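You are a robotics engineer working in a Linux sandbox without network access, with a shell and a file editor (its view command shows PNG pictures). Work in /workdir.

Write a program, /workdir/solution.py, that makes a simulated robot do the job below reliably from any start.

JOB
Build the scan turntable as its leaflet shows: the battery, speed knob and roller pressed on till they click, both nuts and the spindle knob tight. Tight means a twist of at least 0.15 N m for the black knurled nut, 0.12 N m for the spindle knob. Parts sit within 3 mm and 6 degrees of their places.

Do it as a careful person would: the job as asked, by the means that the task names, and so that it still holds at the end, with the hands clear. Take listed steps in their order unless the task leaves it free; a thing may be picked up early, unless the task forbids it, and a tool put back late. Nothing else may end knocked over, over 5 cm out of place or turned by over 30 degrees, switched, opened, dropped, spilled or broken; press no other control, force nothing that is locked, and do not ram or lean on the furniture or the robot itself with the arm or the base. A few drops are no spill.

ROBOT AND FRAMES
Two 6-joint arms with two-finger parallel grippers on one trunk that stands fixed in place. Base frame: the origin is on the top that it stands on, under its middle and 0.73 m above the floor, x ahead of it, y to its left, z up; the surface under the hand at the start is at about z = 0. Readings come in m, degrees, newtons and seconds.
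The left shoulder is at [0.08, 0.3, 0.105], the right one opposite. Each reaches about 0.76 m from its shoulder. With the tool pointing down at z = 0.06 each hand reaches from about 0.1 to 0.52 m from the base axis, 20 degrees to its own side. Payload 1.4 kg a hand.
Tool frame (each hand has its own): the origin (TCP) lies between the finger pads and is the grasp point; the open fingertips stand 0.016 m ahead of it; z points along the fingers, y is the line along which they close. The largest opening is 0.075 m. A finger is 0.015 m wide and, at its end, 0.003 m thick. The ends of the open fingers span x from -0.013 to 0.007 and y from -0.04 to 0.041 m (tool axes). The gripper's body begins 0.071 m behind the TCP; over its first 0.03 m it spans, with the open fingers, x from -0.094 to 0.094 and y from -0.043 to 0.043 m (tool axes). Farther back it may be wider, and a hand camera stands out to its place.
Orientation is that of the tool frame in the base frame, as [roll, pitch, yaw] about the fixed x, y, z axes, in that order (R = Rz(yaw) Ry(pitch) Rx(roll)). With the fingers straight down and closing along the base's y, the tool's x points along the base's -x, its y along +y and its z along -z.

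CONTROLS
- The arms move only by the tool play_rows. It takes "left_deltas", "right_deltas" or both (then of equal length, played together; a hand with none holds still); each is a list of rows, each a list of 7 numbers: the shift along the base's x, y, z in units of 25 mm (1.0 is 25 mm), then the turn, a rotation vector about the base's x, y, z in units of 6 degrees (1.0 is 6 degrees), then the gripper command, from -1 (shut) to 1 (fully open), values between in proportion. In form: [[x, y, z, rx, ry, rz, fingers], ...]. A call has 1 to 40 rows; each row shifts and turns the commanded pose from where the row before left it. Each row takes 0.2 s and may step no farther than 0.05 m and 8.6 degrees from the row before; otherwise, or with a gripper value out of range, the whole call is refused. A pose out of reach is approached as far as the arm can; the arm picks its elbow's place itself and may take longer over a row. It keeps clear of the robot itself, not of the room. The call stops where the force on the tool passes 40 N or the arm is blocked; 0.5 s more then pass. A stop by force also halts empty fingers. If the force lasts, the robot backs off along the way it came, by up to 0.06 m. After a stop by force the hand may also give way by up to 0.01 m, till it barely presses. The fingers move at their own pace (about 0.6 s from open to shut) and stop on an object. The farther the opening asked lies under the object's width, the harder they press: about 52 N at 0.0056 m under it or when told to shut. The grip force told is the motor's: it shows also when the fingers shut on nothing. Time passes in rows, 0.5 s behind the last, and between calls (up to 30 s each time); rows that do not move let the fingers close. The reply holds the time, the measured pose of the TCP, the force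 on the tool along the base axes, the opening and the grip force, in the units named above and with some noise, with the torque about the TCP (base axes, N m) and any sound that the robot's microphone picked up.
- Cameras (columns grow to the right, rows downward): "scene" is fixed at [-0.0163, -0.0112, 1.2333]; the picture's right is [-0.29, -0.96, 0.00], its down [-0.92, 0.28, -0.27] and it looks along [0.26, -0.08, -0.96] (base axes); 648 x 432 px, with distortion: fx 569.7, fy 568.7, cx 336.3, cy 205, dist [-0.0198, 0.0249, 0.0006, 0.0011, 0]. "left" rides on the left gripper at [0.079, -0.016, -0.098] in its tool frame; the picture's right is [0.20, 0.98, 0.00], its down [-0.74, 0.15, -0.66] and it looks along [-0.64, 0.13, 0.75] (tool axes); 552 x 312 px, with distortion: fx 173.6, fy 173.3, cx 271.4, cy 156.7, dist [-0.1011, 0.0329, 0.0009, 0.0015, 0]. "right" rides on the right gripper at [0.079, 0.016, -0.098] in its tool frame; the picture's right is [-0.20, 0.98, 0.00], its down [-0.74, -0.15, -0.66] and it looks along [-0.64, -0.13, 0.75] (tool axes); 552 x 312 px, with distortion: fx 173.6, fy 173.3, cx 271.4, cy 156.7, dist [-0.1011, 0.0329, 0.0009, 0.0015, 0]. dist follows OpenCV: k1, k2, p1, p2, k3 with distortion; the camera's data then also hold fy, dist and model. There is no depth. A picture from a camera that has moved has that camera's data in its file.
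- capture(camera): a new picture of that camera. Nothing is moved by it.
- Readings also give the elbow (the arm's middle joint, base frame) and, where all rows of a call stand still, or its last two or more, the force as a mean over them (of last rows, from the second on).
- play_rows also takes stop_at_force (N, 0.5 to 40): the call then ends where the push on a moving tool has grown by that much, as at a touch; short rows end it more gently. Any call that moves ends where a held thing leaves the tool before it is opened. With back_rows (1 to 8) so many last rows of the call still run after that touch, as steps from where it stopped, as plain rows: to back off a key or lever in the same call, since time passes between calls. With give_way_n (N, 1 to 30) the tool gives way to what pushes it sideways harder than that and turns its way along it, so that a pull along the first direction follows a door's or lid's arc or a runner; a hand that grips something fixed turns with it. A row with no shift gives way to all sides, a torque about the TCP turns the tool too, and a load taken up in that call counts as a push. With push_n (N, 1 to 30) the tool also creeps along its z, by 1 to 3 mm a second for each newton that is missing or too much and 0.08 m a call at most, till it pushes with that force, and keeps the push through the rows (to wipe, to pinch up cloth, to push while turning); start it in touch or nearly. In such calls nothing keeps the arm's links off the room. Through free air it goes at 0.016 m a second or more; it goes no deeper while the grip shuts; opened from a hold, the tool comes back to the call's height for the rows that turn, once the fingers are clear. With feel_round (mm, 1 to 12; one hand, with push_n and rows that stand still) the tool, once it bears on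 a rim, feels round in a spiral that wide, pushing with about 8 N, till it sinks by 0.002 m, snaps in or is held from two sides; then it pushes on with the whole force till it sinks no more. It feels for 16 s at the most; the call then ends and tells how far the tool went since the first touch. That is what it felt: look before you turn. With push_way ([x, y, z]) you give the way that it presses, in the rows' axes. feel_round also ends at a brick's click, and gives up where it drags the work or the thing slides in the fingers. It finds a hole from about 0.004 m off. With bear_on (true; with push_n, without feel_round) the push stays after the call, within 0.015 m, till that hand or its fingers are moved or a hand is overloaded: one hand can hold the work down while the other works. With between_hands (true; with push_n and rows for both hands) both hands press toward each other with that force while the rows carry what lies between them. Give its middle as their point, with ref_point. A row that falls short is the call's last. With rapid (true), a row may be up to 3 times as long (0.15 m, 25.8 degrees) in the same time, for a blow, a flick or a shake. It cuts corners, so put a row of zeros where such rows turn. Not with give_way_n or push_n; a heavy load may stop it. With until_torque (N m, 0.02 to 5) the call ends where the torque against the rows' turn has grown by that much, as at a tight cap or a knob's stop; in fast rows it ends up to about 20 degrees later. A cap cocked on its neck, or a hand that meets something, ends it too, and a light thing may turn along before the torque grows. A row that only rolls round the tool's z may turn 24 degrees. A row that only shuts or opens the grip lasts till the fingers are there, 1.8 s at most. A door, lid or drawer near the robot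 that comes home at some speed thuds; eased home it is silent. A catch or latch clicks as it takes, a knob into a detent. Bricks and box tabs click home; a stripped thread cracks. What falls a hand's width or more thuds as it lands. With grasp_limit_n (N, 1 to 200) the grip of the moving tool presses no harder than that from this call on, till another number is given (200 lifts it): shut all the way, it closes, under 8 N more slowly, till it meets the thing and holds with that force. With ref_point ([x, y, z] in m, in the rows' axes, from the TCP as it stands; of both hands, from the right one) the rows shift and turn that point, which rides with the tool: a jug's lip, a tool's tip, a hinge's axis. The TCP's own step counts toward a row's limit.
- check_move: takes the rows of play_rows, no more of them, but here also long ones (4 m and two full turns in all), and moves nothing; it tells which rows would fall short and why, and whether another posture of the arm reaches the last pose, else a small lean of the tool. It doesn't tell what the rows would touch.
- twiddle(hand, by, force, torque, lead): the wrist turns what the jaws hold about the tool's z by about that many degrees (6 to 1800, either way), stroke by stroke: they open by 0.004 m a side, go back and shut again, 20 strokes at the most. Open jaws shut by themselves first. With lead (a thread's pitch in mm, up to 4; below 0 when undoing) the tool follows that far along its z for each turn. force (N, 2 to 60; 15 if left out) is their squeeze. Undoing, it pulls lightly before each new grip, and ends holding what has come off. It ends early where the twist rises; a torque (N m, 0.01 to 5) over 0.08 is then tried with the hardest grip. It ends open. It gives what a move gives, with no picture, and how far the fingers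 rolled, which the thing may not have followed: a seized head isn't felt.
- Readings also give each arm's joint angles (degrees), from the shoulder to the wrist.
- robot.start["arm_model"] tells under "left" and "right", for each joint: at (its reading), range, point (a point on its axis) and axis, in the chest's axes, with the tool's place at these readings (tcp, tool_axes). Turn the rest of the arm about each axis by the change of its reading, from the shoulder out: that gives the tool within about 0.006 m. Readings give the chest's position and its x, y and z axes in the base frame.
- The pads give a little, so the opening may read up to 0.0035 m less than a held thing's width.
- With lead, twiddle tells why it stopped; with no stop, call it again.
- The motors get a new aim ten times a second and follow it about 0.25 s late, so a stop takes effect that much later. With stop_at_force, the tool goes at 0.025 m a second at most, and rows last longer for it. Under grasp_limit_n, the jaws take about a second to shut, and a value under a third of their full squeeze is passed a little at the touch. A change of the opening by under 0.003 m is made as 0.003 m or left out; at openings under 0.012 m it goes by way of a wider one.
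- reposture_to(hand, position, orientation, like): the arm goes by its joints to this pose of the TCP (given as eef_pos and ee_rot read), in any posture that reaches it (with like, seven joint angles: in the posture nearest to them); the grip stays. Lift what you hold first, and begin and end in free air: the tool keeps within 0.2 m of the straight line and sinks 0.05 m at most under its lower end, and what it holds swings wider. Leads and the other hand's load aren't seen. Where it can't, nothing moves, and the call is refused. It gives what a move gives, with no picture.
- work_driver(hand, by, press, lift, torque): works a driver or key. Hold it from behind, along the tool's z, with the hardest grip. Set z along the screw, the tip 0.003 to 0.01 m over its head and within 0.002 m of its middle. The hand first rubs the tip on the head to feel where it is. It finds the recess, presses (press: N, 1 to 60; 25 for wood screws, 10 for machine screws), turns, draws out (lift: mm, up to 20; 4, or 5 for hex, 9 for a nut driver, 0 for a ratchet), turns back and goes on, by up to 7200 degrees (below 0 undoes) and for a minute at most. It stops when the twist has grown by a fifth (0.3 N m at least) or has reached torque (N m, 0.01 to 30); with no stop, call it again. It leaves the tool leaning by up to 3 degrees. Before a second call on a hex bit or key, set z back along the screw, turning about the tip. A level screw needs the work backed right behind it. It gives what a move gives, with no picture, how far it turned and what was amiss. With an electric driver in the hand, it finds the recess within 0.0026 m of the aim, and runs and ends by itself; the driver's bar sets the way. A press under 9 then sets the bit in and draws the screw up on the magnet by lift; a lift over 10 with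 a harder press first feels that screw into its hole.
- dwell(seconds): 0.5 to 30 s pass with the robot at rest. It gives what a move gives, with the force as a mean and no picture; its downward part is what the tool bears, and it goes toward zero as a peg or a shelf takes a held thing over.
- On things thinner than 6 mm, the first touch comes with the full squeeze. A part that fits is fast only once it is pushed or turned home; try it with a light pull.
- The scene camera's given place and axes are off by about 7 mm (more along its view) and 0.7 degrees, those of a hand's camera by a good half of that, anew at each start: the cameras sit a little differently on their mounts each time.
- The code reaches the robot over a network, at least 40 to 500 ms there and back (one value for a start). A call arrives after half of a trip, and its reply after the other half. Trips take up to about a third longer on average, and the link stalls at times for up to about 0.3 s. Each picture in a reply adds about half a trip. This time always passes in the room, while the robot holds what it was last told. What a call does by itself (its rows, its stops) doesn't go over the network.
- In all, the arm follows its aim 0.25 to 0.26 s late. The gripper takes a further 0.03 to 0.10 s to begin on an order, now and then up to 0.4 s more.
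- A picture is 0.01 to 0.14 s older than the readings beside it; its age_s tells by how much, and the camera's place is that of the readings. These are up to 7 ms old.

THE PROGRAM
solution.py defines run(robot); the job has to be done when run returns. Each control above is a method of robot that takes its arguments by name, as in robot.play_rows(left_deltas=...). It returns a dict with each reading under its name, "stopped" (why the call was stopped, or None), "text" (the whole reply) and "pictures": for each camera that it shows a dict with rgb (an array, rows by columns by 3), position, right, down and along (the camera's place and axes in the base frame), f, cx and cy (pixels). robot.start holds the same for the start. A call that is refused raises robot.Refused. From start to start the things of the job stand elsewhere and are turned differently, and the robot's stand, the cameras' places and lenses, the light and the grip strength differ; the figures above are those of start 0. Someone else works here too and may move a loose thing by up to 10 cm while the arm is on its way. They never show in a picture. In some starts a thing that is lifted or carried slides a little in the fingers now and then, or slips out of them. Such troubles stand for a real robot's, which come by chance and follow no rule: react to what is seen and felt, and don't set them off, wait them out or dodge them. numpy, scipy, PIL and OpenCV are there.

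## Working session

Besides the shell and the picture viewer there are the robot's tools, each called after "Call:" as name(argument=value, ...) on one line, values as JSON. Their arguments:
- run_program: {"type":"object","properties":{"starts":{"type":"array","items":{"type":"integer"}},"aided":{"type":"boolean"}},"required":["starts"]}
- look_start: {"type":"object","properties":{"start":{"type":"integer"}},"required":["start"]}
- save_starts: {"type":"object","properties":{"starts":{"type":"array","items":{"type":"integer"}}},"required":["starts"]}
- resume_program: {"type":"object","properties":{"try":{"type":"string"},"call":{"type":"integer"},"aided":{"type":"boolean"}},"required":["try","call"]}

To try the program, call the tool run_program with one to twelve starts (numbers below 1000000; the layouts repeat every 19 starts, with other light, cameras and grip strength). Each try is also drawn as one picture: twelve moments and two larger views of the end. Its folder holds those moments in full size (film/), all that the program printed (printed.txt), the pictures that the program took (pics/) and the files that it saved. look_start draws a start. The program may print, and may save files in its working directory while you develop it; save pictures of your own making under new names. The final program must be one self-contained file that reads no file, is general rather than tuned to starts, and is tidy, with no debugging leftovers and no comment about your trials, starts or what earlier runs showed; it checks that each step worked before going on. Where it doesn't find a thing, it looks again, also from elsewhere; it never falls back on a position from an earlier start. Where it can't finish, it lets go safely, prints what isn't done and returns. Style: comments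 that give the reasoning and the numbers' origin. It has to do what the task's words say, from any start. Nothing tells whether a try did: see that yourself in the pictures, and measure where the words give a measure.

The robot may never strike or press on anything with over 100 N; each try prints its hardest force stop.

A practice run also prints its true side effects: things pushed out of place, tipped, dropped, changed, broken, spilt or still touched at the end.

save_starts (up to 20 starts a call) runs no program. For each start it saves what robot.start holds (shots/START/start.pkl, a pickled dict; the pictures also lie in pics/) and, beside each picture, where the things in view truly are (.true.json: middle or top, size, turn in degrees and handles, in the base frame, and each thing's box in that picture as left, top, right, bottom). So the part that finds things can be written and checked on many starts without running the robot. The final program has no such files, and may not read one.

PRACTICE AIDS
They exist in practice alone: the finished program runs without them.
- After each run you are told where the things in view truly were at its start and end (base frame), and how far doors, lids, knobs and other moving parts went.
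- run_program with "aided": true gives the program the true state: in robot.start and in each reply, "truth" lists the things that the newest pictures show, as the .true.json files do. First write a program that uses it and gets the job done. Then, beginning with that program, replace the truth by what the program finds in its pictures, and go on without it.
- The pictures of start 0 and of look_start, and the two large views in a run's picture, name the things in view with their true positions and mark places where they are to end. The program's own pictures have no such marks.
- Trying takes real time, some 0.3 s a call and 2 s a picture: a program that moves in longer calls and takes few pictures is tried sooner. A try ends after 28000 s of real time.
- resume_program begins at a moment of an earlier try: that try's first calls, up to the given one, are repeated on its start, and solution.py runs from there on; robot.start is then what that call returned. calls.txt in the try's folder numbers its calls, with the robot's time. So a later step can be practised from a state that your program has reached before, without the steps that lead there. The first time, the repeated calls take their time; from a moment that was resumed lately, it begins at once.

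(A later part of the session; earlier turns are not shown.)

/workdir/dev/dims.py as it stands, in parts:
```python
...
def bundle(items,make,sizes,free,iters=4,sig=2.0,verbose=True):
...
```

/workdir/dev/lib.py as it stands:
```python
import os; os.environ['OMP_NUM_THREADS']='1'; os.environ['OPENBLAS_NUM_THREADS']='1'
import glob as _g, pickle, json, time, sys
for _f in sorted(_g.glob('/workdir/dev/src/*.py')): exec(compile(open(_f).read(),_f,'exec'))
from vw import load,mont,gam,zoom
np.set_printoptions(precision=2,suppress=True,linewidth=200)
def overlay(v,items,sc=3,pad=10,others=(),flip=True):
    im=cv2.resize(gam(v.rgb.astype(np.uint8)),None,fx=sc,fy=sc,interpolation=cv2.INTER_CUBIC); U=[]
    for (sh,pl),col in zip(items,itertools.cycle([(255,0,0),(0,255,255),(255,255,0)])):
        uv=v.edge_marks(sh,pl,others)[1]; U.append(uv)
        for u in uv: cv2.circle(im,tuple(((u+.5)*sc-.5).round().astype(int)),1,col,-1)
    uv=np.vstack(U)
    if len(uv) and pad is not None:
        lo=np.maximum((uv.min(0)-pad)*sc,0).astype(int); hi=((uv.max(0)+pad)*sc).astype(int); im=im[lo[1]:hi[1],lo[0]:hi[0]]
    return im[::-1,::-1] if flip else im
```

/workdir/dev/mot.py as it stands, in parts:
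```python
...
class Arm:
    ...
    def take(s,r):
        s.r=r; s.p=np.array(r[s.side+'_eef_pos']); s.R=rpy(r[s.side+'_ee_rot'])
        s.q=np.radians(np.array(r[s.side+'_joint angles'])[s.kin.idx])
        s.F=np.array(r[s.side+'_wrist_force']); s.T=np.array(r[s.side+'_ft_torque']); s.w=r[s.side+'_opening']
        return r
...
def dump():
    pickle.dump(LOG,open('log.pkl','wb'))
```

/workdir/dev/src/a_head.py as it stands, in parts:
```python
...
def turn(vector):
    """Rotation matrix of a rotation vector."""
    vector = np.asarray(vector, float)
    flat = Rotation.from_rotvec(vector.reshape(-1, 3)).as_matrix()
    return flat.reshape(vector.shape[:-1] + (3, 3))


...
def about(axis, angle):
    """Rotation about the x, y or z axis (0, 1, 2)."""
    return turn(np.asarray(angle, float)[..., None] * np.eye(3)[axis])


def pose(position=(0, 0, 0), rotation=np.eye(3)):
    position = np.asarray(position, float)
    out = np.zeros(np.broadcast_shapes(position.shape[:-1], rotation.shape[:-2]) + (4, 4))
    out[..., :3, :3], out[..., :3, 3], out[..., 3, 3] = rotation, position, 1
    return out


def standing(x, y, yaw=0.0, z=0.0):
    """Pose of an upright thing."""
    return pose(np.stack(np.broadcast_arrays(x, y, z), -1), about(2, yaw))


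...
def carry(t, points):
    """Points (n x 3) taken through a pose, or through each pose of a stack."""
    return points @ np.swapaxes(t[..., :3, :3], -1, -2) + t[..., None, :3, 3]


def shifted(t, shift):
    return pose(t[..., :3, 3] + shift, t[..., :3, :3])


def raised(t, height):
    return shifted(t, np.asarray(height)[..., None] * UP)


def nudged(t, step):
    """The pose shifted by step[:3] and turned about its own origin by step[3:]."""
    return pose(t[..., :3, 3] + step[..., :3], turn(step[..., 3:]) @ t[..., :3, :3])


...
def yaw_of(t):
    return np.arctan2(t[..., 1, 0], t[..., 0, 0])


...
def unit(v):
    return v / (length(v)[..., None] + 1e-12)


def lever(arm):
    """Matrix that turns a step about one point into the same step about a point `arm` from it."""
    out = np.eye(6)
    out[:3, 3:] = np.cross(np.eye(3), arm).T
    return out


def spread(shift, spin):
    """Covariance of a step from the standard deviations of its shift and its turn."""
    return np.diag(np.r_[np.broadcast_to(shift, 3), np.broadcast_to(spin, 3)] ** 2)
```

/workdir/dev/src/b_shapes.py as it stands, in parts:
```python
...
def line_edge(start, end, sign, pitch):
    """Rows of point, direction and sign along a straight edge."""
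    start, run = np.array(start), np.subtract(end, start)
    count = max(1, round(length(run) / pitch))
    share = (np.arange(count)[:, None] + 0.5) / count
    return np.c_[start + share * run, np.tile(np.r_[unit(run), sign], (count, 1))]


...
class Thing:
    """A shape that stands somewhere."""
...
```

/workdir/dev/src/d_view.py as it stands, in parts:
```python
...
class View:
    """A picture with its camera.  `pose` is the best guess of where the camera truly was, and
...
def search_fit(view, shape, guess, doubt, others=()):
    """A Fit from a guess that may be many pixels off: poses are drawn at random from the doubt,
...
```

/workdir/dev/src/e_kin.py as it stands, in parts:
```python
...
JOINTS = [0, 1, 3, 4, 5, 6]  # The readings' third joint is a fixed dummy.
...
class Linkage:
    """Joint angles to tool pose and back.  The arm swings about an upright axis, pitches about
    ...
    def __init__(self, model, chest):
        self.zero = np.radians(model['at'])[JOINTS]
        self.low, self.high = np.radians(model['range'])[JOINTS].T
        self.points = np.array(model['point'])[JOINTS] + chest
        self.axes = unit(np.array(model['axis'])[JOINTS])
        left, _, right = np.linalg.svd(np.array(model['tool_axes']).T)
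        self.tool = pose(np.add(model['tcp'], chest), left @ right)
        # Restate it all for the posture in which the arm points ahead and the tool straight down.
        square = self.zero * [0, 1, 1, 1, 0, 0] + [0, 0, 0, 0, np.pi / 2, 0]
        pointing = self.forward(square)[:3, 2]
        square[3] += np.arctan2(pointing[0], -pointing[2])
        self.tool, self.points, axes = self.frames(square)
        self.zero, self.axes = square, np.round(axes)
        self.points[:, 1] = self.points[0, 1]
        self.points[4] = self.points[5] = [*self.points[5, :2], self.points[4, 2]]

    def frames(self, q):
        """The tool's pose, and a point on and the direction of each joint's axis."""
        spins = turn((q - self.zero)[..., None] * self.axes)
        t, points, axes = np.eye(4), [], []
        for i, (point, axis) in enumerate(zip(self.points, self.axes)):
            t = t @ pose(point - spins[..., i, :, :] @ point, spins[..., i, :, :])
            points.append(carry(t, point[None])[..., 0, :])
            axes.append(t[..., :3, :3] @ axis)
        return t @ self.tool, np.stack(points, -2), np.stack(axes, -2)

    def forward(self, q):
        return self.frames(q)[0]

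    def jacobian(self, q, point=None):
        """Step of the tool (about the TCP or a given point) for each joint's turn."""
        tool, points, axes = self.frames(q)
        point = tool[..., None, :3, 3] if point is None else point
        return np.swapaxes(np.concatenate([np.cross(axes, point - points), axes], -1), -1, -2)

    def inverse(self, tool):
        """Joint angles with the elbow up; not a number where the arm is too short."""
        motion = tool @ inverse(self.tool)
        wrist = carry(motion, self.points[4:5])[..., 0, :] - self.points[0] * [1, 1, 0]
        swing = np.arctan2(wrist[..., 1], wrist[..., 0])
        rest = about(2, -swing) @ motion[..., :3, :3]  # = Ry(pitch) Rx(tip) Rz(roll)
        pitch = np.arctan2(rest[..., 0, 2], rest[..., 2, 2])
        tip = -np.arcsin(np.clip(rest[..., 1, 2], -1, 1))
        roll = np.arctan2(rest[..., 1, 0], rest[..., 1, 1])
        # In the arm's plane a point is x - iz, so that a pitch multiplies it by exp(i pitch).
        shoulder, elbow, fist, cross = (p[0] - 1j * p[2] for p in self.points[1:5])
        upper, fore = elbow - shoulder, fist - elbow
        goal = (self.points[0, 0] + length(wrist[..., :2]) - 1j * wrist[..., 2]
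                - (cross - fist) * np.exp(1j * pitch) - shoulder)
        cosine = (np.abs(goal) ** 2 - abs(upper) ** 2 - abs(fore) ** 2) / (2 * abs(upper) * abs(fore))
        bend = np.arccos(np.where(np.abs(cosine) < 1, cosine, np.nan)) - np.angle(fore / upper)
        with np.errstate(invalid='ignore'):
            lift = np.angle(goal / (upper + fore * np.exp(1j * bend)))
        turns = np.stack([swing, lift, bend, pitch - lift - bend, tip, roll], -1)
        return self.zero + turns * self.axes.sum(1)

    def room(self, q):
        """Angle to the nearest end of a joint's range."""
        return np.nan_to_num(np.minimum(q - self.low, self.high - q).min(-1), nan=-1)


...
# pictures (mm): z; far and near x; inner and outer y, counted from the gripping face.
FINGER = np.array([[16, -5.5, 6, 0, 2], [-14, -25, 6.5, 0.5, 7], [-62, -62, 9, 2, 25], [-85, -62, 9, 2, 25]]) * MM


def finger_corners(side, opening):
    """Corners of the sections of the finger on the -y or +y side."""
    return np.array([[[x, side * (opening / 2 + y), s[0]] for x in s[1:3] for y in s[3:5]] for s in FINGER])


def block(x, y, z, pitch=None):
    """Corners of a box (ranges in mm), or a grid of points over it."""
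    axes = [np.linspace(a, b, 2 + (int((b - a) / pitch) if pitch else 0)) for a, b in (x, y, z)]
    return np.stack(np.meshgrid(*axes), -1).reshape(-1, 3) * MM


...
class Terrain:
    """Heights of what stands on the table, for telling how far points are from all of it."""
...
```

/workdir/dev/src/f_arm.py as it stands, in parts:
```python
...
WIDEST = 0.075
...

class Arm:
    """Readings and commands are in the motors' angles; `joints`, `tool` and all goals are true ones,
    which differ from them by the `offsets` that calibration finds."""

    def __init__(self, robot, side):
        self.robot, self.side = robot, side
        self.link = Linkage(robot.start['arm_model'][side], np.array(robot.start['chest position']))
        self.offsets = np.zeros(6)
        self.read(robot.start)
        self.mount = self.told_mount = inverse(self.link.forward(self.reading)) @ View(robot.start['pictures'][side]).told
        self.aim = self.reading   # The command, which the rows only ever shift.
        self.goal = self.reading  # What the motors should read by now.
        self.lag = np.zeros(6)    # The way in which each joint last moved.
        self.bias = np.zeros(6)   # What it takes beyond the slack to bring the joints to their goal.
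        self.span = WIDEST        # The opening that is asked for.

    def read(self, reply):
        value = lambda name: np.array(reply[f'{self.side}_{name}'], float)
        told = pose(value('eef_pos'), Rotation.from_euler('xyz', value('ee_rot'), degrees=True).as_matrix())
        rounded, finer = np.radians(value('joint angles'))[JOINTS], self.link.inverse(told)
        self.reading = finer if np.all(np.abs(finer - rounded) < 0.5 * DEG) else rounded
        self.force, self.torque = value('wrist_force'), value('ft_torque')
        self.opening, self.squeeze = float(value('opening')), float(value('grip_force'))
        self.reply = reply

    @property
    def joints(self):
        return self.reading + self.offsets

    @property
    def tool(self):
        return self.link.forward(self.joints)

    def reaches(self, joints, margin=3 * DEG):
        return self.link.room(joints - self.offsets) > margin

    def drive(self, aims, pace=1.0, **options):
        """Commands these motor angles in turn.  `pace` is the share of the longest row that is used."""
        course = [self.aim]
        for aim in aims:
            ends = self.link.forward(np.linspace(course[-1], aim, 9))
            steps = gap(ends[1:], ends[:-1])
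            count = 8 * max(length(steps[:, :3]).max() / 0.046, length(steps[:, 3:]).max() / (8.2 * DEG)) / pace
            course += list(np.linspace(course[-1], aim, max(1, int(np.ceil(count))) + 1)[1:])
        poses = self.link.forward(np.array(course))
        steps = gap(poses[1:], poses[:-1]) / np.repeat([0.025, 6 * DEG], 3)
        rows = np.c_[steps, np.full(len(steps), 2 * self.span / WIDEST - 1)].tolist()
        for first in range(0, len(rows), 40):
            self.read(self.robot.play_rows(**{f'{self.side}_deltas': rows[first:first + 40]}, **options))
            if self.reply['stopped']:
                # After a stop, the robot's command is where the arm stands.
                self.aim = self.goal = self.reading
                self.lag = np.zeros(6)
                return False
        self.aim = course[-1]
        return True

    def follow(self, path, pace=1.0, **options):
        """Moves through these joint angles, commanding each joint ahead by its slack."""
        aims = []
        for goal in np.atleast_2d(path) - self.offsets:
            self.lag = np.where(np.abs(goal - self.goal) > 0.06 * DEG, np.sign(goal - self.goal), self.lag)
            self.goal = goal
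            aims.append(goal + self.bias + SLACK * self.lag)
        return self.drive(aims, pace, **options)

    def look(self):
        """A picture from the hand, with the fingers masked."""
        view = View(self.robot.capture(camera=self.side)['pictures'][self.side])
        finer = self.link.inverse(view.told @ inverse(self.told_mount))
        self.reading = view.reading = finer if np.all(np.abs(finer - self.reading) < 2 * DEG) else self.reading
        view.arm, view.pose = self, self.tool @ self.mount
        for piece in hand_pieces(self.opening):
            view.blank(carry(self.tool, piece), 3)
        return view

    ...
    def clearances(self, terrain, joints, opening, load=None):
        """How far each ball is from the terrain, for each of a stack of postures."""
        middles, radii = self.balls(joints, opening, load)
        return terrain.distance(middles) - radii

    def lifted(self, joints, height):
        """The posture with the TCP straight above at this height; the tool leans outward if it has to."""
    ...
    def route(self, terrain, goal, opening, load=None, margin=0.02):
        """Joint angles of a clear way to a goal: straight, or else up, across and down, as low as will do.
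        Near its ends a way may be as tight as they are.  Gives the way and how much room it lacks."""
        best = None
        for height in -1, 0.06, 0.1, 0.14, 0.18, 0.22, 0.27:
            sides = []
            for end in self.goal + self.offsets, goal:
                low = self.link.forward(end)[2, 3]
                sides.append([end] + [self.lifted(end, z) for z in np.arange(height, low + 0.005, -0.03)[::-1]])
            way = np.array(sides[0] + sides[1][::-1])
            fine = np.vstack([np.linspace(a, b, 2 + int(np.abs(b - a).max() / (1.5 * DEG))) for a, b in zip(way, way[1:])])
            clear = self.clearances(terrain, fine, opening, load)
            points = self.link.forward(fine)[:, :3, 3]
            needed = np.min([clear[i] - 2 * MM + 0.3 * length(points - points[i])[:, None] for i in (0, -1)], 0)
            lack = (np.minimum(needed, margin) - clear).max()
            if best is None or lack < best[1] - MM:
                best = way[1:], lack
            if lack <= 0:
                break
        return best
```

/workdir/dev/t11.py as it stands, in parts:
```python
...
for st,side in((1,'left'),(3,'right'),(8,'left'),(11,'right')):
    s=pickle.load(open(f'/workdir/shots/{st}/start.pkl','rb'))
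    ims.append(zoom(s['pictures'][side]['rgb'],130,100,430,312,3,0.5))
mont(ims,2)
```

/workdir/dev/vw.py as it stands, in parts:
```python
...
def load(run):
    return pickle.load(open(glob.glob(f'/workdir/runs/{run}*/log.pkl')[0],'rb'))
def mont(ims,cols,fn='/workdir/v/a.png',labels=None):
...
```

View /workdir/v/a.png

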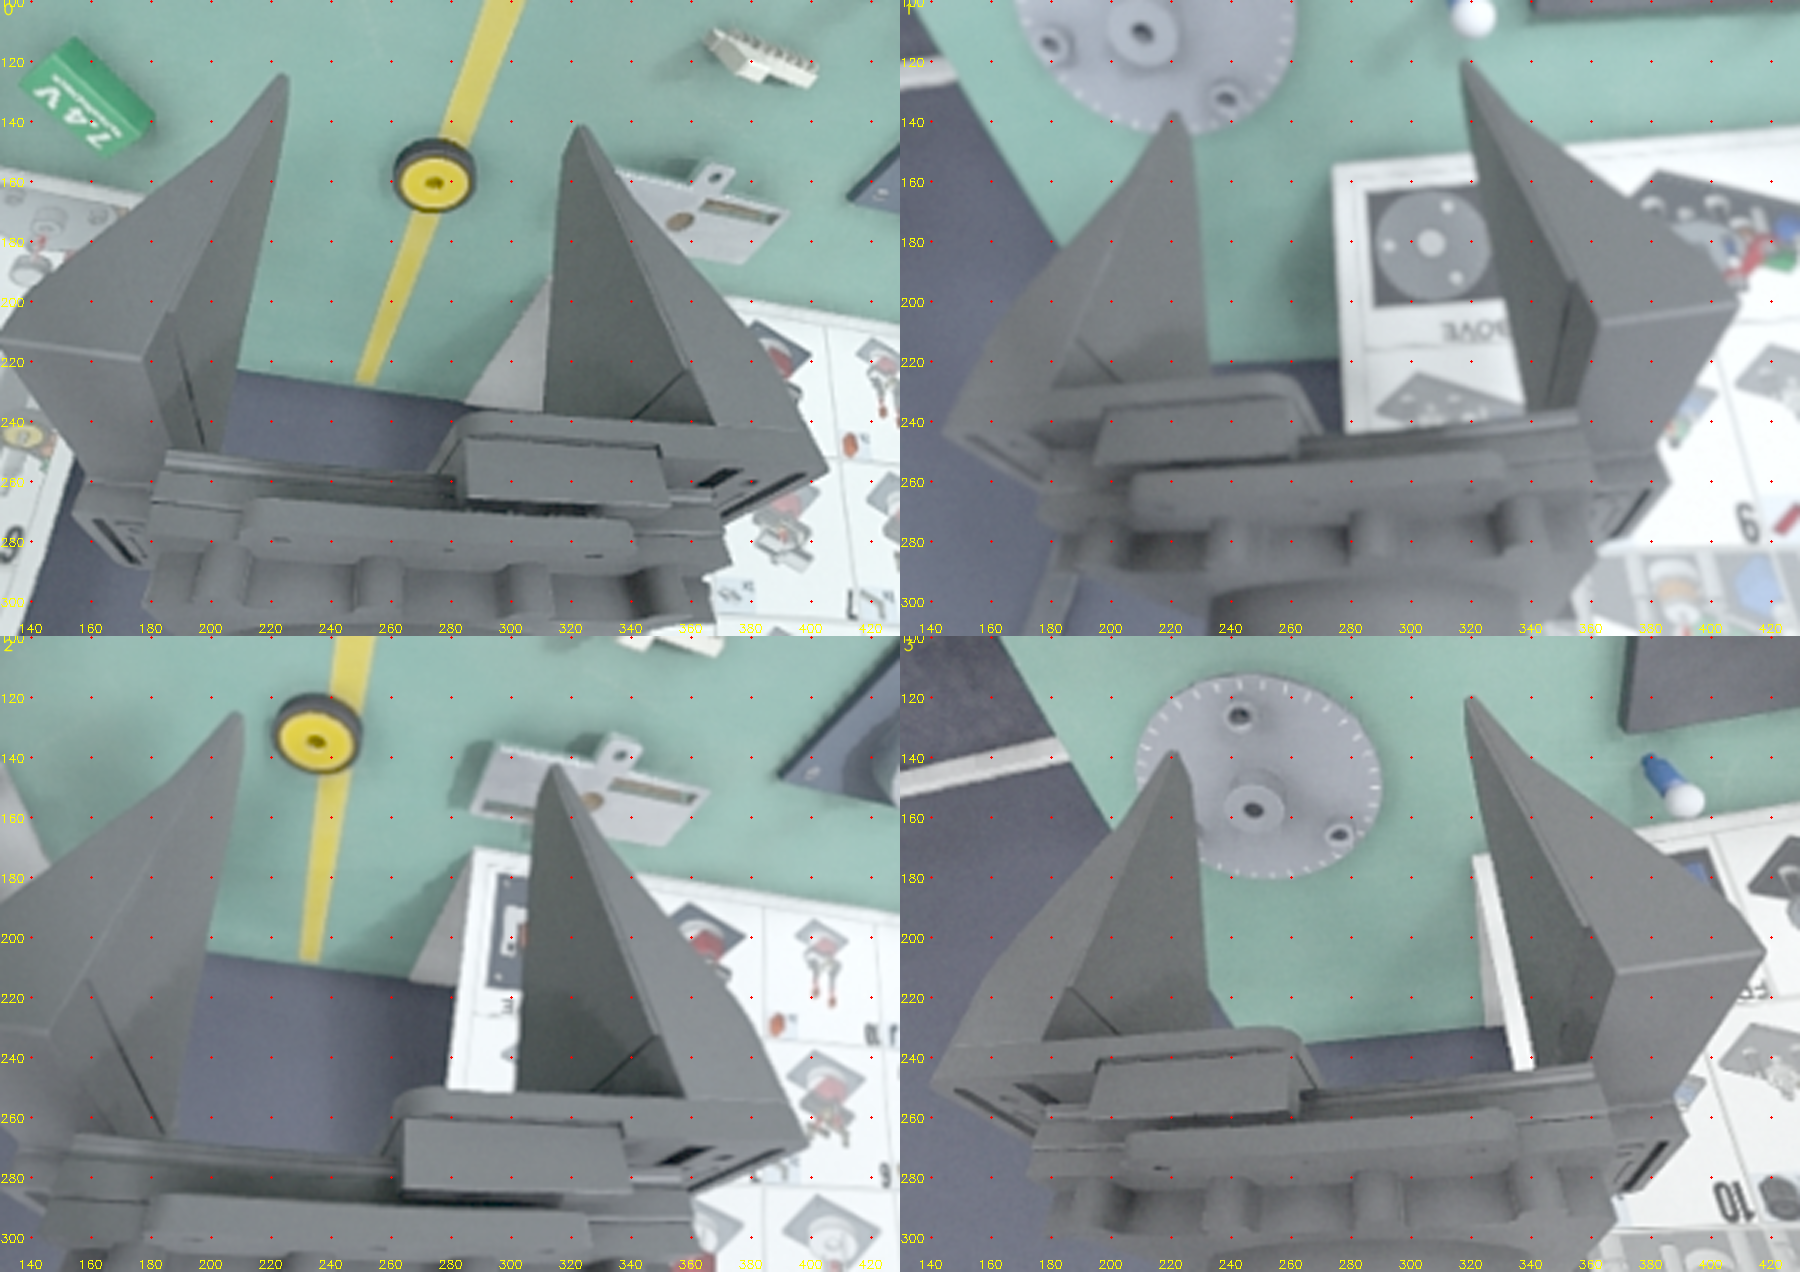

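```bash
cd /workdir/dev; cat > t12.py <<'E'
from dims import *
ZS=[16,11,-1,-14,-35,-55]
S0={}
for i,z in enumerate(ZS):
    far,near,inner,outer=(np.interp(-z,-FINGER[:,0]/MM,c/MM) for c in FINGER.T[1:])
    S0.update({f'f{i}':far,f'n{i}':near,f'i{i}':inner,f'o{i}':outer})
class FS:
    solids=[]; pitch=2*MM
    def __init__(s,b,op=75):
        s.marks=[]
        for side in(-1,1):
            pts=[[b[f'n{i}'],op/2+b[f'o{i}'],z] for i,z in enumerate(ZS)][::-1]+[[b[f'f{i}'],op/2+b[f'i{i}'],z] for i,z in enumerate(ZS)][:5]
            pts.insert(6,[b['n0'],op/2+b['i0'],16])
            pts=np.array(pts)*[1,side,1]*MM
            for p,q,n in zip(pts,pts[1:],[8,8,6,6,3,2,4,3,6,6,8]):
                sh=(np.arange(n)[:,None]+.5)/n; s.marks.append(np.c_[p+sh*(q-p),np.tile(np.r_[unit(q-p),-side*SG],(n,1))])
    def edges(s,eye): return np.vstack(s.marks)
    def hides(s,p,e): return np.zeros(len(p),bool)
for SG in (1,-1):
  items=[]
  for st in range(19):
    s=pickle.load(open(f'/workdir/shots/{st}/start.pkl','rb'))
    for side in('left','right'):
        v=View(s['pictures'][side]); T=pose(s[side+'_eef_pos'],Rotation.from_euler('xyz',s[side+'_ee_rot'],degrees=True).as_matrix())
        v.pose=inverse(T)@v.pose; L=lever(-v.eye); D=L@spread(3.5*MM,.5*DEG)@L.T
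        f=search_fit(v,FS(S0),np.eye(4),D); items.append(dict(view=v,pose=f.pose,guess=np.eye(4),doubt=D,m=f.match))
  print(SG,np.mean([i['m'] for i in items]))
  if np.mean([i['m'] for i in items])>0.6: break
free=[k for k in S0 if k not in('i0','i1','i2','i5','f5')]
s=bundle(items,FS,S0,free,iters=10,sig=1.0)
E=np.array([gap(inverse(i['pose'])@i['view'].pose,i['view'].pose) for i in items])
for k in (0,1): print('mean',E[k::2].mean(0)[:3]*1e3,np.degrees(E[k::2].mean(0)[3:]),'sd',E[k::2].std(0)[:3]*1e3,np.degrees(E[k::2].std(0)[3:]))
for st in (4,17): print(st,E[2*st:2*st+2,:3]*1e3,np.degrees(E[2*st:2*st+2,3:]))
print(np.array([i['fit'].match for i in items])); print(np.sqrt(np.diag(items[0]['fit'].doubt))*1e3)
for i,z in enumerate(ZS): print([z]+[round(s[k+str(i)],1) for k in 'fnio'])
mont([overlay(i['view'],[(FS(s),i['pose'])],sc=3,flip=False) for i in items[2:6]],2)
E
python t12.py
```

```text
1 0.20099525814560232
-1 0.7266370030148854
match 0.84 f0=-3.52(0.38) n0=6.79(0.30) o0=2.72(0.08) f1=-8.56(0.32) n1=7.59(0.32) o1=3.25(0.14) f2=-19.31(0.30) n2=7.59(0.30) o2=5.25(0.13) f3=-29.14(0.41) n3=8.40(0.29) i3=0.62(0.09) o3=7.18(0.14) f4=-46.84(0.49) n4=8.97(0.33) i4=1.63(0.11) o4=15.39(0.28) n5=8.83(0.40) o5=23.62(0.36)
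mean [0.98 0.4  1.8 ] [ 0.24  0.02 -0.  ] sd [3.81 2.48 4.63] [0.22 0.24 0.24]
mean [ 1.16 -0.64 -2.16] [-0.36 -0.09  0.06] sd [3.94 2.03 4.37] [0.21 0.21 0.19]
4 [[-0.71  3.09  3.14]
 [ 0.77 -5.85 -1.92]] [[ 0.47  0.1  -0.26]
 [-0.34 -0.16  0.31]]
17 [[ 5.52  1.19 -1.27]
 [-4.82 -1.5   2.04]] [[-0.04 -0.09  0.08]
 [-0.33 -0.46 -0.28]]
[0.84 0.83 0.97 0.78 0.92 0.82 0.87 0.85 0.91 0.76 0.98 0.88 0.79 0.45 0.94 0.84 0.88 0.8  0.92 0.88 0.88 0.86 0.95 0.82 0.95 0.48 0.7  0.87 0.93 0.78 0.94 0.81 0.93 0.72 0.97 0.72 0.9  0.79]
[0.14 0.11 0.26 2.37 3.24 4.51]
[16, np.float64(-3.5), np.float64(6.8), np.float64(0.0), np.float64(2.7)]
[11, np.float64(-8.6), np.float64(7.6), np.float64(0.1), np.float64(3.2)]
[-1, np.float64(-19.3), np.float64(7.6), np.float64(0.3), np.float64(5.2)]
[-14, np.float64(-29.1), np.float64(8.4), np.float64(0.6), np.float64(7.2)]
[-35, np.float64(-46.8), np.float64(9.0), np.float64(1.6), np.float64(15.4)]
[-55, np.float64(-56.6), np.float64(8.8), np.float64(1.8), np.float64(23.6)]
```

View /workdir/v/a.png

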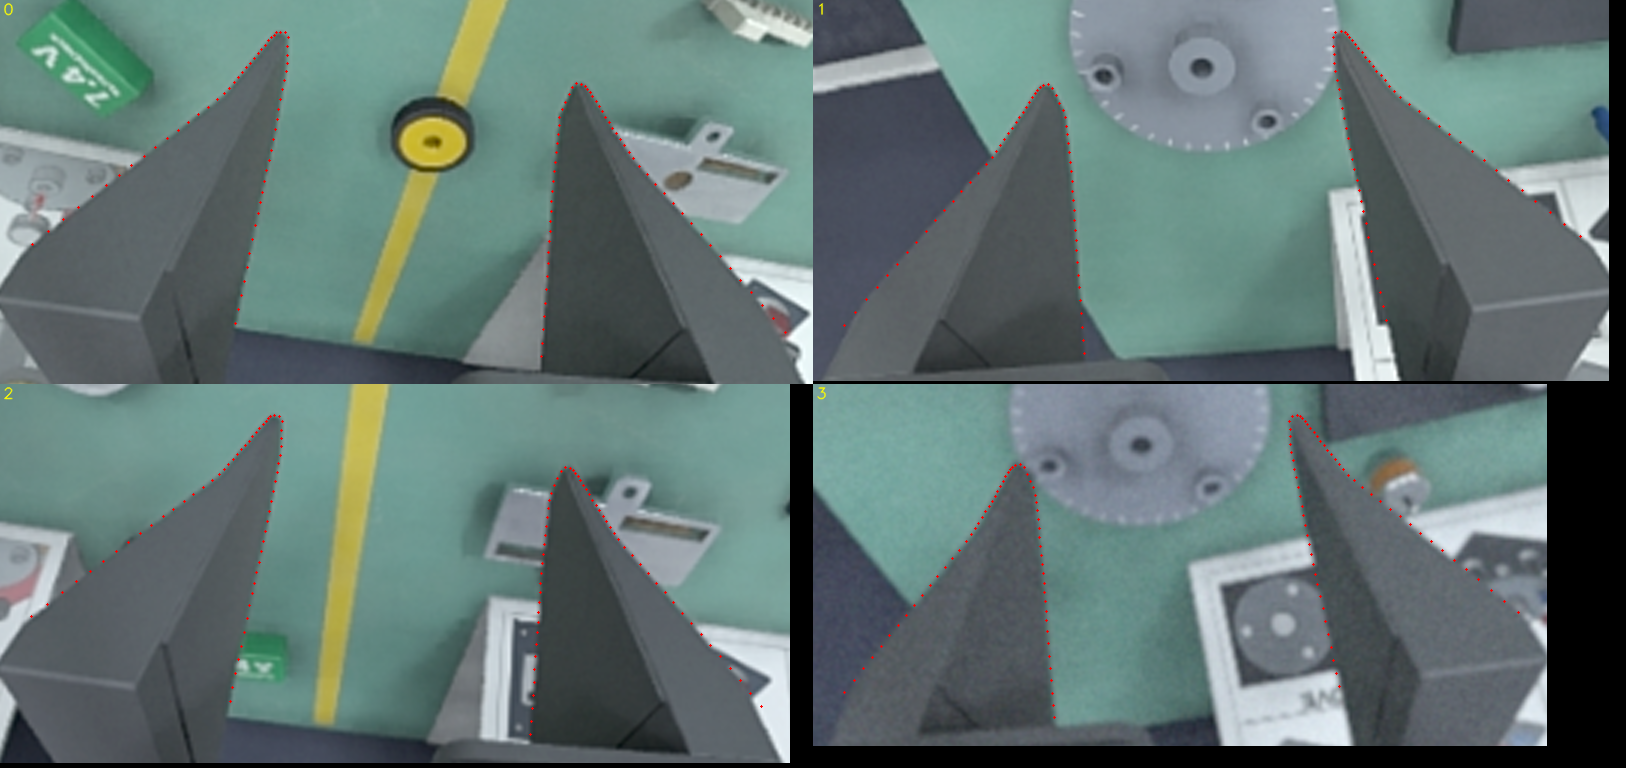

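```bash
cd /workdir/dev; python - <<'E'
p='/workdir/dev/src/e_kin.py'; s=open(p).read()
s=s.replace("""        self.zero = np.radians(model['at'])[JOINTS]
""","""        self.stand, self.zero = np.eye(4), np.radians(model['at'])[JOINTS]
""")
s=s.replace("""    def frames(self, q):
""","""    def amended(self, offsets, stand, longer):
        \"\"\"The same arm with offsets in its joints, standing elsewhere, and with its tool shifted.\"\"\"
        out = copy.copy(self)
        out.zero, out.stand, out.tool = self.zero - offsets, stand, self.tool @ pose(longer)
        return out

    def frames(self, q):
""")
s=s.replace("t, points, axes = np.eye(4), [], []","t, points, axes = self.stand, [], []")
s=s.replace("motion = tool @ inverse(self.tool)","motion = inverse(self.stand) @ tool @ inverse(self.tool)")
s=s.replace("""FINGER = np.array([[16, -5.5, 6, 0, 2], [-14, -25, 6.5, 0.5, 7], [-62, -62, 9, 2, 25], [-85, -62, 9, 2, 25]]) * MM
""","""FINGER = np.array([[16, -3.5, 6.8, 0, 2.7], [11, -8.6, 7.6, 0.1, 3.2], [-1, -19.3, 7.6, 0.3, 5.2],
                   [-14, -29.1, 8.4, 0.6, 7.2], [-35, -46.8, 9, 1.6, 15.4], [-55, -57, 8.8, 1.8, 23.6],
                   [-85, -62, 9, 2, 26]]) * MM
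""")
s=s.replace("""def block(x, y, z, pitch=None):
    \"\"\"Corners of a box (ranges in mm), or a grid of points over it.\"\"\"
    axes = [np.linspace(a, b, 2 + (int((b - a) / pitch) if pitch else 0)) for a, b in (x, y, z)]
    return np.stack(np.meshgrid(*axes), -1).reshape(-1, 3) * MM
""","""class FingerOutline:
    \"\"\"The dark fingers' outline as their own camera sees it; it can be fitted like a shape.\"\"\"

    def __init__(self, opening):
        self.rows = []
        for side in -1, 1:
            corners = finger_corners(side, opening)
            line = np.vstack([corners[5::-1, 3], corners[:1, 2], corners[:5, 0]])
            self.rows += [line_edge(a, b, side, 2 * MM) for a, b in zip(line, line[1:])]

    def edges(self, eye):
        return np.vstack(self.rows)


def block(*ranges):
    \"\"\"Corners of a box, from its ranges of x, y and z in mm.\"\"\"
    return np.array(list(itertools.product(*ranges))) * MM
""")
open(p,'w').write(s)

p='/workdir/dev/src/f_arm.py'; s=open(p).read()
a=s.index('class Arm:'); b=s.index('    def drive(')
s=s[:a]+'''class Arm:
    """Joint angles are those that the motors read.  `motors` turns them into the poses in which the
    robot reads and is commanded, `link` into true poses, as calibration has found them."""

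    def __init__(self, robot, side):
        self.robot, self.side = robot, side
        self.link = self.motors = Linkage(robot.start['arm_model'][side], np.array(robot.start['chest position']))
        self.read(robot.start)
        self.mount = self.told_mount = inverse(self.tool) @ View(robot.start['pictures'][side]).told
        self.aim = self.joints   # The command, which the rows only ever shift.
        self.goal = self.joints  # What the joints should read by now.
        self.lag = np.zeros(6)   # The way in which each joint last moved.
        self.bias = np.zeros(6)  # What it takes beyond the slack to bring the joints to their goal.
        self.span = WIDEST       # The opening that is asked for.

    def read(self, reply):
        value = lambda name: np.array(reply[f'{self.side}_{name}'], float)
        self.joints = np.radians(value('joint angles'))[JOINTS]
        self.sharpen(pose(value('eef_pos'), Rotation.from_euler('xyz', value('ee_rot'), degrees=True).as_matrix()))
        self.force, self.torque = value('wrist_force'), value('ft_torque')
        self.opening, self.squeeze = float(value('opening')), float(value('grip_force'))
        self.reply = reply

    def sharpen(self, told):
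        """The joint angles are rounded more coarsely than the tool's pose."""
        finer = self.motors.inverse(told)
        if np.all(np.abs(finer - self.joints) < 2 * DEG):
            self.joints = finer

    @property
    def tool(self):
        return self.link.forward(self.joints)

    def reaches(self, joints, margin=3 * DEG):
        return self.link.room(joints) > margin

'''+s[b:]
s=s.replace("ends = self.link.forward(np.linspace","ends = self.motors.forward(np.linspace").replace("poses = self.link.forward(np.array(course))","poses = self.motors.forward(np.array(course))")
s=s.replace("self.aim = self.goal = self.reading","self.aim = self.goal = self.joints").replace("np.atleast_2d(path) - self.offsets","np.atleast_2d(path)").replace("self.goal + self.offsets, goal","self.goal, goal")
s=s.replace("""        finer = self.link.inverse(view.told @ inverse(self.told_mount))
        self.reading = view.reading = finer if np.all(np.abs(finer - self.reading) < 2 * DEG) else self.reading
        view.arm, view.pose = self, self.tool @ self.mount
""","""        self.sharpen(view.told @ inverse(self.told_mount))
        view.arm, view.joints, view.pose = self, self.joints, self.tool @ self.mount
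""")
open(p,'w').write(s)
E
cat > src/g_calib.py <<'E'


# ---------------------------------------------------------------------------
# Calibration.  The readings are off by fixed joint offsets of some degrees, and the cameras by
# their mounts.  Pictures of the fingers, and of the base from different postures, tell both.
# ---------------------------------------------------------------------------

# Expected sizes of an arm's errors: joint offsets (6), the TCP's shift at the start (3), the lean
# of the arm's stand (2), the tool's shift on the wrist (3), the camera's shift and turn (6).
ARM_ERRORS = np.r_[np.radians([0.7, 0.7, 0.8, 3.5, 3, 3]), np.array([4, 4, 8]) * MM, [0.5 * DEG] * 2,
                   np.array([1, 1, 3]) * MM, [4 * MM] * 3, [0.4 * DEG] * 3]
# What such a calibration leaves over (play and sag), as a step of the camera.
CAMERA_SCATTER = spread(0.5 * MM, 0.15 * DEG)
FINGER_SCATTER = spread(0.3 * MM, 0.4 * DEG)


class Calibration:
    """Unknowns: the errors of each arm, then x, y and yaw of the base, counted from a first guess.
    A sighting is of the base from some joint angles, or (with no angles) of the arm's own fingers."""

    def __init__(self, arms, base):
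        self.arms, self.guess = list(arms), base
        self.rests = {arm: arm.motors.jacobian(arm.joints)[:3] for arm in self.arms}
        self.scales = np.r_[np.tile(ARM_ERRORS, len(self.arms)), 0.01, 0.01, 2 * DEG]
        self.values, self.info = np.zeros(len(self.scales)), np.eye(len(self.scales))
        self.sightings = []

    def amended(self, arm, values):
        """The arm's true linkage and camera mount."""
        errors = (values * self.scales)[..., self.arms.index(arm) * len(ARM_ERRORS):]
        offsets, shift, lean, longer, mount, _ = np.split(errors, [6, 9, 11, 14, 20], -1)
        # The offsets turn the tool by degrees, yet in the middle of its range it is only mm off.
        stand = pose(shift - offsets @ self.rests[arm].T, turn(lean @ np.eye(2, 3)))
        return arm.motors.amended(offsets, stand, longer), nudged(arm.told_mount, mount)

    def base(self, values=None):
        x, y, yaw = np.moveaxis((self.values if values is None else values)[..., -3:] * self.scales[-3:], -1, 0)
        return standing(self.guess[0, 3] + x, self.guess[1, 3] + y, yaw_of(self.guess) + yaw)

    def expected(self, arm, joints):
        """What is sighted, in the camera's frame; how each unknown moves it there; and its scatter."""
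        values = self.values + 1e-4 * np.eye(len(self.values) + 1, len(self.values), -1)
        link, mount = self.amended(arm, values)
        seen = inverse(mount) if joints is None else inverse(link.forward(joints) @ mount) @ self.base(values)
        far = lever(seen[0, :3, 3])
        return seen[0], gap(seen[1:], seen[0]).T / 1e-4, FINGER_SCATTER if joints is None else far @ CAMERA_SCATTER @ far.T

    def gain(self, arm, joints):
        """How much a picture of the base from this posture would add to what is known."""
        _, rates, scatter = self.expected(arm, joints)
        return np.linalg.slogdet(self.info + rates.T @ np.linalg.solve(3 * scatter, rates))[1]

    def sight(self, view, shape, joints):
        """Fits a shape where this view should show it, working in the camera's frame."""
        view = copy.copy(view)
        view.pose, view.blind = np.eye(4), view.blind * (joints is not None)
        seen, rates, scatter = self.expected(view.arm, joints)
        return search_fit(view, shape, seen, rates @ np.linalg.solve(self.info, rates.T) + 4 * scatter)

    def add(self, arm, joints, fit):
        self.sightings.append((arm, joints, fit.pose, np.linalg.inv(fit.info + np.eye(6))))
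        for _ in range(5):
            self.info, pull = np.eye(len(self.values)), -self.values
            for arm, joints, measured, doubt in self.sightings:
                seen, rates, scatter = self.expected(arm, joints)
                miss, weight = gap(measured, seen), np.linalg.inv(doubt + scatter)
                weight /= 1 + min(miss @ weight @ miss / 25, 20)  # One that disagrees with the rest counts less.
                self.info, pull = self.info + rates.T @ weight @ rates, pull + rates.T @ weight @ miss
            self.values = self.values + np.linalg.solve(self.info, pull)
        for arm in self.arms:
            arm.link, arm.mount = self.amended(arm, self.values)

    def learn(self, view):
        """Takes in what a hand's picture shows of the fingers and the base; tells if it shows the base."""
        # A right fit has 0.7 to 0.95 of its marks on edges, a wrong one under 0.5.
        for shape, joints in (FingerOutline(view.arm.opening), None), (BASE, view.joints):
            fit = self.sight(view, shape, joints)
            if fit.match > 0.6:
                self.add(view.arm, joints, fit)
        return fit.match > 0.6
E
cat > t9.py <<'E'
from lib import *
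class FR:
    def __init__(s,st): s.start=pickle.load(open(f'/workdir/shots/{st}/start.pkl','rb'))
    def capture(s,camera): return {'pictures':{camera:s.pic}}
def fake_look(arms,l):
    a=arms[l['side']]; a.robot.pic=l['pic']; a.joints=l['q']; a.opening=l['w']; return a.look()
def calib(run,st,n=None,verbose=True,seed=0):
    rb=FR(st); arms={s:Arm(rb,s) for s in('left','right')}
    L=[l for l in load(run) if l['cam']!='scene']; b=[t for l in L for t in l['truth'] if t['name']=='turntable base'][0]
    rng=np.random.default_rng(seed); L=[L[i] for i in rng.permutation(len(L))][:n]
    cal=Calibration(arms.values(),standing(b['centre'][0]+rng.normal()*.004,b['centre'][1]+rng.normal()*.004,np.radians(b['yaw']+rng.normal())))
    for i,l in enumerate(L):
        t=time.time(); v=fake_look(arms,l); seen=cal.expected(v.arm,v.joints)[0]; n0=len(cal.sightings); ok=cal.learn(v); e=gap(v.pose@cal.sightings[-1][2],v.pose@seen)
        if verbose: print(i,l['side'],ok,len(cal.sightings)-n0,e[:3]*1000,np.degrees(e[3:]),'t %.1f'%(time.time()-t))
    print(cal.base()[:2,3]*1000,np.degrees(yaw_of(cal.base())),b['centre'],b['yaw'])
    for k,a in enumerate(arms.values()):
        x=(cal.values*cal.scales)[20*k:20*k+20]; print(a.side,'off',np.degrees(x[:6]),'sh',x[6:9]*1e3,np.degrees(x[9:11]),'ext',x[11:14]*1e3,'mnt',x[14:17]*1e3,np.degrees(x[17:]))
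    return arms,cal
if __name__=='__main__':
    calib('005_start17',17,20); a,c=calib('005_start17',17,None,False); pickle.dump({k:(v.link.__dict__,v.mount) for k,v in a.items()},open('cal17.pkl','wb')); calib('005_start17',17,14,False,1); calib('005_start4',4,14,False); calib('005_start4',4,None,False,1)
E
python t9.py
```

```text
0 right True 2 [ 5.84  7.73 13.53] [ 0.74 -4.69  0.96] t 0.4
1 left True 2 [ 0.56 -6.92  4.17] [-1.03  1.7  -1.59] t 0.4
2 right True 2 [0.97 0.08 1.82] [ 0.22 -0.12  0.07] t 0.3
3 right True 2 [-2.25  2.31 -0.55] [-0.28 -0.16  0.52] t 0.3
4 right True 2 [-0.42  2.38  1.08] [-0.02 -0.04  0.3 ] t 0.3
5 left True 2 [2.2  2.62 0.29] [0.08 0.05 0.24] t 0.3
6 right True 2 [1.53 2.81 2.52] [ 0.18 -0.31  0.16] t 0.3
7 right True 2 [-0.18  0.65 -0.29] [ 0.02 -0.01  0.15] t 0.4
8 right True 2 [ 0.33 -1.59 -0.63] [-0.17  0.04 -0.08] t 0.4
9 right True 2 [-1.44  1.21 -0.88] [-0.15  0.17  0.3 ] t 0.4
10 right True 2 [-2.01  0.32 -0.97] [0.07 0.22 0.09] t 0.4
11 right True 2 [ 1.27 -0.2   0.98] [ 0.26 -0.15 -0.16] t 0.4
12 left True 2 [-5.3  -0.62 -0.51] [ 0.41  0.17 -0.18] t 0.4
13 right True 2 [ 0.59 -0.06  0.54] [ 0.06 -0.14 -0.11] t 0.4
14 right True 2 [-0.65  1.11 -0.45] [0.15 0.09 0.06] t 0.4
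15 left True 2 [ 2.81  0.68 -0.18] [ 0.01 -0.05  0.1 ] t 0.4
16 right True 2 [-1.08 -1.39 -1.79] [-0.22  0.25 -0.  ] t 0.4
17 left True 2 [-3.33 -1.67 -2.59] [ 0.04  0.28 -0.36] t 0.4
18 right True 2 [-0.63 -0.54 -1.38] [-0.12  0.14  0.02] t 0.4
19 right True 2 [ 0.6  -0.54  0.58] [-0.01 -0.05 -0.06] t 0.4
[ 411.75 -149.81] -90.29428947805924 [0.411, -0.149, 0.048] -90.0
left off [-0.1   0.41  0.99 -1.62  0.56 -1.45] sh [-1.25  2.24 -9.96] [ 0.4  -0.26] ext [-0.52 -0.11 -3.94] mnt [ 5.77  0.88 -0.97] [-0.14 -0.24  0.04]
right off [-0.22  0.24 -0.22  5.71 -0.67  3.77] sh [ 1.05 -1.6  -9.36] [-0.47 -0.37] ext [ 0.54 -0.29 -3.63] mnt [-4.64 -1.42  2.22] [-0.22 -0.47 -0.33]
[ 411.22 -149.27] -90.25739216293778 [0.411, -0.149, 0.048] -90.0
left off [-0.06  0.2   0.64 -0.96  0.31 -1.32] sh [ -1.11   1.55 -12.63] [ 0.55 -0.51] ext [-1.71  0.19 -5.41] mnt [ 5.84  0.8  -0.88] [-0.15 -0.29 -0.01]
right off [-0.17  0.3   0.08  5.39 -0.72  3.83] sh [  0.99  -1.   -10.36] [-0.53 -0.38] ext [ 0.65 -0.43 -4.25] mnt [-4.56 -1.49  2.25] [-0.25 -0.52 -0.35]
[ 411.29 -148.96] -90.16821036808275 [0.411, -0.149, 0.048] -90.0
left off [-0.25  0.09  0.35 -0.73  0.38 -1.22] sh [-1.14  3.15 -7.57] [ 0.49 -0.39] ext [-0.02 -0.08 -1.57] mnt [ 5.59  0.82 -1.06] [-0.16 -0.12  0.02]
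right off [-0.45  0.08  0.18  5.4  -0.82  3.46] sh [ 0.85 -1.85 -9.64] [-0.41 -0.46] ext [ 0.3  -0.23 -4.08] mnt [-4.7  -1.23  2.19] [-0.2  -0.45 -0.24]
[408.25 -44.17] -89.61461505353684 [0.407, -0.045, 0.048] -90.0
left off [-0.24 -0.05  0.41  3.94  0.62  0.35] sh [-1.57  1.49 -6.03] [-0.06 -0.05] ext [ 1.01  0.46 -3.77] mnt [-0.59  3.19  3.29] [ 0.39  0.07 -0.14]
right off [-0.59  0.19  0.23 -3.36 -2.82 -0.22] sh [ 1.29 -1.12 -8.12] [-0.69 -0.22] ext [-1.79  0.73 -2.1 ] mnt [ 1.14 -6.38 -1.22] [-0.45 -0.43  0.11]
[406.85 -44.56] -89.7628861212056 [0.407, -0.045, 0.048] -90.0
left off [-0.33  0.15  0.65  3.72  0.03  0.26] sh [ -0.96   2.11 -10.02] [ 0.12 -0.59] ext [ 0.04  0.9  -4.68] mnt [-0.53  3.04  3.47] [ 0.36 -0.   -0.19]
right off [-0.58  0.35  0.07 -3.25 -2.88 -0.04] sh [  0.74  -0.88 -10.4 ] [-0.69 -0.48] ext [-1.58  0.68 -2.52] mnt [ 1.21 -6.4  -1.2 ] [-0.45 -0.47  0.1 ]
```

```bash
cd /workdir/dev; cat > rec.py <<'E'


# ===== DEV ONLY =====
import pickle, time, traceback, base64, zlib
np.set_printoptions(precision=2,suppress=True,linewidth=200)
class Recorder:
    def __init__(s,robot): s._r=robot; s.start=robot.start; s.Refused=robot.Refused; s.log=[]; s.truth=robot.start.get('truth'); s.notes=[]; s.t=0
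    def __getattr__(s,name):
        f=getattr(s._r,name)
        def call(**kw):
            t0=time.time()
            try: r=f(**kw)
            except s.Refused as e: s.log.append((name,kw,('refused',str(e)),0)); raise
            q=dict(r); q['pictures']={k:{a:b for a,b in v.items() if a!='rgb'} for k,v in (r.get('pictures') or {}).items()}
            s.log.append((name,kw,q,time.time()-t0)); s.truth=r.get('truth') or s.truth; s.t=r.get('time_s',s.t)
            return r
        return call
    def dump(s): pickle.dump(dict(start=s.start,log=s.log,notes=s.notes),open('rec.pkl','wb'))
REC=None
def note(tag,**kw): REC.notes.append(dict(tag=tag,call=len(REC.log),**kw))
def say(*a): print('[%d %.0f]'%(len(REC.log),REC.t),*a)
_run=run
def run(robot):
    global REC
    REC=Recorder(robot); t0=time.time()
    try: _run(REC)
    except Exception: print(traceback.format_exc()[-1500:])
    finally: REC.dump(); print('wall %.0f calls %d sim %.0f'%(time.time()-t0,len(REC.log),REC.t))
E
cat > build.py <<'E'
"""build.py [extra files...] -> ../solution.py ; 'final' alone builds without the recorder"""
import sys,glob
src=''.join(open(f).read() for f in sorted(glob.glob('/workdir/dev/src/*.py')))
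if sys.argv[1:]!=['final']:
    src+=''.join('\n\n'+open('/workdir/dev/'+f).read() for f in sys.argv[1:])+open('/workdir/dev/rec.py').read()
compile(src,'solution.py','exec'); open('/workdir/solution.py','w').write(src); print(len(src.splitlines()),'lines')
E
cat >> src/f_arm.py <<'E'

    def vantages(self, terrain, target, distances, margin, slants=(20,), opening=WIDEST):
        """Clear postures in which the camera sees a point from these distances, `slants` degrees off
        the tool's z (at 39 the fingers are in the way).  Gives them and the cameras' poses."""
        grid = np.meshgrid(np.arange(0, 360, 15), np.arange(-20, 61, 10), (-20, 0, 20), slants, distances)
        yaw, tilt, bank, slant, distance = (axis.ravel() for axis in grid)
        rotation = about(2, yaw * DEG) @ about(1, -tilt * DEG) @ about(0, bank * DEG) @ TOOL_DOWN
        sight = distance[:, None] * np.c_[-np.sin(slant * DEG), 0 * slant, np.cos(slant * DEG)] + self.mount[:3, 3]
        joints = self.link.inverse(pose(target - (rotation @ sight[..., None])[..., 0], rotation))
        joints = joints[self.reaches(joints, 6 * DEG)]
        if len(joints):
            joints = joints[self.clearances(terrain, joints, opening).min(1) > margin]
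        return joints, self.link.forward(joints) @ self.mount if len(joints) else np.zeros((0, 4, 4))
E
cat > aid.py <<'E'
def truth_pieces(truth,skip=()):
    out=[]
    for t in truth:
        if t['name'] in skip or t['name']=='turntable base': continue
        a,b,h=np.array(t['size'])*1000
        out.append(carry(standing(*t['centre'][:2],np.radians(t['yaw'])),block((-a/2,a/2),(-b/2,b/2),(0,t['foot_top_z'][1]*1000))))
    return out
def fixed_pieces():
    out=[block((530+5*i,535+5*i),(-300,800),(0,min(270,20+9*i))) for i in range(36)]+[block((700,900),(-900,900),(0,600)),block((-30,30),(-30,30),(0,1200)),block((-70,70),(-70,70),(0,30))]
    return out+[block((15,105),(y-45,y+45),(0,120)) for y in(-300,300)]
def parked(arm,swing=70):
    return np.radians([swing*(1 if arm.side=='left' else -1),-10,75,80,90,0])
def go(arm,terrain,q,load=None,margin=0.02,pace=1.0):
    way,lack=arm.route(terrain,q,arm.span,load,margin)
    if lack>0.002: say('route lacks',round(lack*1000))
    if not arm.follow(way,pace): say('STOP',arm.reply['stopped'])
def aided_start(robot,sides=('left','right'),n=8):
    arms={s:Arm(robot,s) for s in('left','right')}
    for a in arms.values(): a.follow([a.lifted(a.joints,0.22),parked(a)])
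    robot.capture(camera='scene'); truth=robot.truth
    b=[t for t in truth if t['name']=='turntable base'][0]
    cal=Calibration(arms.values(),standing(*b['centre'][:2],np.radians(b['yaw'])))
    for s in sides:
        a=arms[s]; terrain=Terrain(fixed_pieces()+truth_pieces(truth)+Thing(BASE,cal.base()).pieces+[block((0,600),(-700,700),(0,55))])
        rng=np.random.default_rng(0)
        for i in range(n):
            Q,C=a.vantages(terrain,cal.base()[:3,3]+[0,0,0.02],(0.18,0.23,0.29) if i>1 else (0.25,0.29,0.33),0.03 if i<2 else 0.015)
            el=np.arcsin(unit(C[:,:3,3]-cal.base()[:3,3])[:,2]); Q=Q[el>30*DEG]; Q=Q[rng.permutation(len(Q))[:60]]
            q=max(Q,key=lambda q:cal.gain(a,q)); go(a,terrain,q); v=a.look(); seen=cal.expected(a,v.joints)[0]; ok=cal.learn(v)
            e=gap(v.pose@cal.sightings[-1][2],v.pose@seen); note('cal',ok=ok,e=e,q=q)
            if not ok or i==n-1: say(s,i,ok,e[:3]*1000,np.degrees(e[3:]))
        go(a,terrain,parked(a)); k=list(arms).index(s)
        x=(cal.values*cal.scales)[20*k:20*k+20]; say(a.side,'off',np.degrees(x[:6]),'sh',x[6:9]*1e3,np.degrees(x[9:11]),'ext',x[11:14]*1e3,'mnt',x[14:17]*1e3,np.degrees(x[17:]))
    say('base',cal.base()[:2,3]*1000,np.degrees(yaw_of(cal.base())),b['centre'],b['yaw'])
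    note('calibrated',values=cal.values,info=cal.info,guess=cal.guess,truth=truth)
    return arms,cal,truth
def tool_at(p,yaw,tilt): return pose(p,about(2,np.radians(yaw))@about(1,-np.radians(tilt))@TOOL_DOWN)
E
cat > x1.py <<'E'
def run(robot):
    arms,cal,truth=aided_start(robot,('right',))
    a=arms['right']; terrain=Terrain(fixed_pieces()+truth_pieces(truth)+Thing(BASE,cal.base()).pieces)
    rng=np.random.default_rng(0); a.span=0
    for tilt,r0,dy in((0,0.25,0),(12,0.4,0),(30,0.45,0),(12,0.3,80),(20,0.35,-60)):
        best=None
        for it in range(300):
            az=rng.uniform(-60,50); r=r0+rng.uniform(-.04,.04); p=np.array([0.06+r*np.cos(az*DEG),-0.3+r*np.sin(az*DEG),0])
            T=tool_at(p,az+dy,tilt); tip=np.array([0.006 if tilt>0 else 0.002,0,0.016]); T=shifted(T,-T[:3,:3]@tip)
            q=a.link.inverse(raised(T,0.012))
            if not a.reaches(q) or p[1]<-0.6 or p[0]>0.5: continue
            c=a.clearances(terrain,a.link.inverse(raised(T,0.03)),0).min()+terrain.distance(p+[0,0,0.03])
            if best is None or c>best[0]: best=(c,T,q)
        c,T,q=best; go(a,terrain,q); v=a.look()
        for z in list(np.arange(10,-8,-1.0))+[-10,-13,-16,-20,-25,-20,-10,0,10]:
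            a.follow(a.link.inverse(raised(T,z*MM))); note('touch',tilt=tilt,dy=dy,z=z,aim=a.aim,goal=a.goal,q=a.joints,tip=carry(a.tool,tip[None])[0],F=a.force,T=a.torque,J=a.motors.jacobian(a.joints),text=a.reply['text'])
            if a.reply['stopped']: say(a.reply['stopped']); break
            if z==-4: a.look()
        a.follow(a.link.inverse(raised(T,0.03)))
E
python build.py aid.py x1.py
```

```text
954 lines
```

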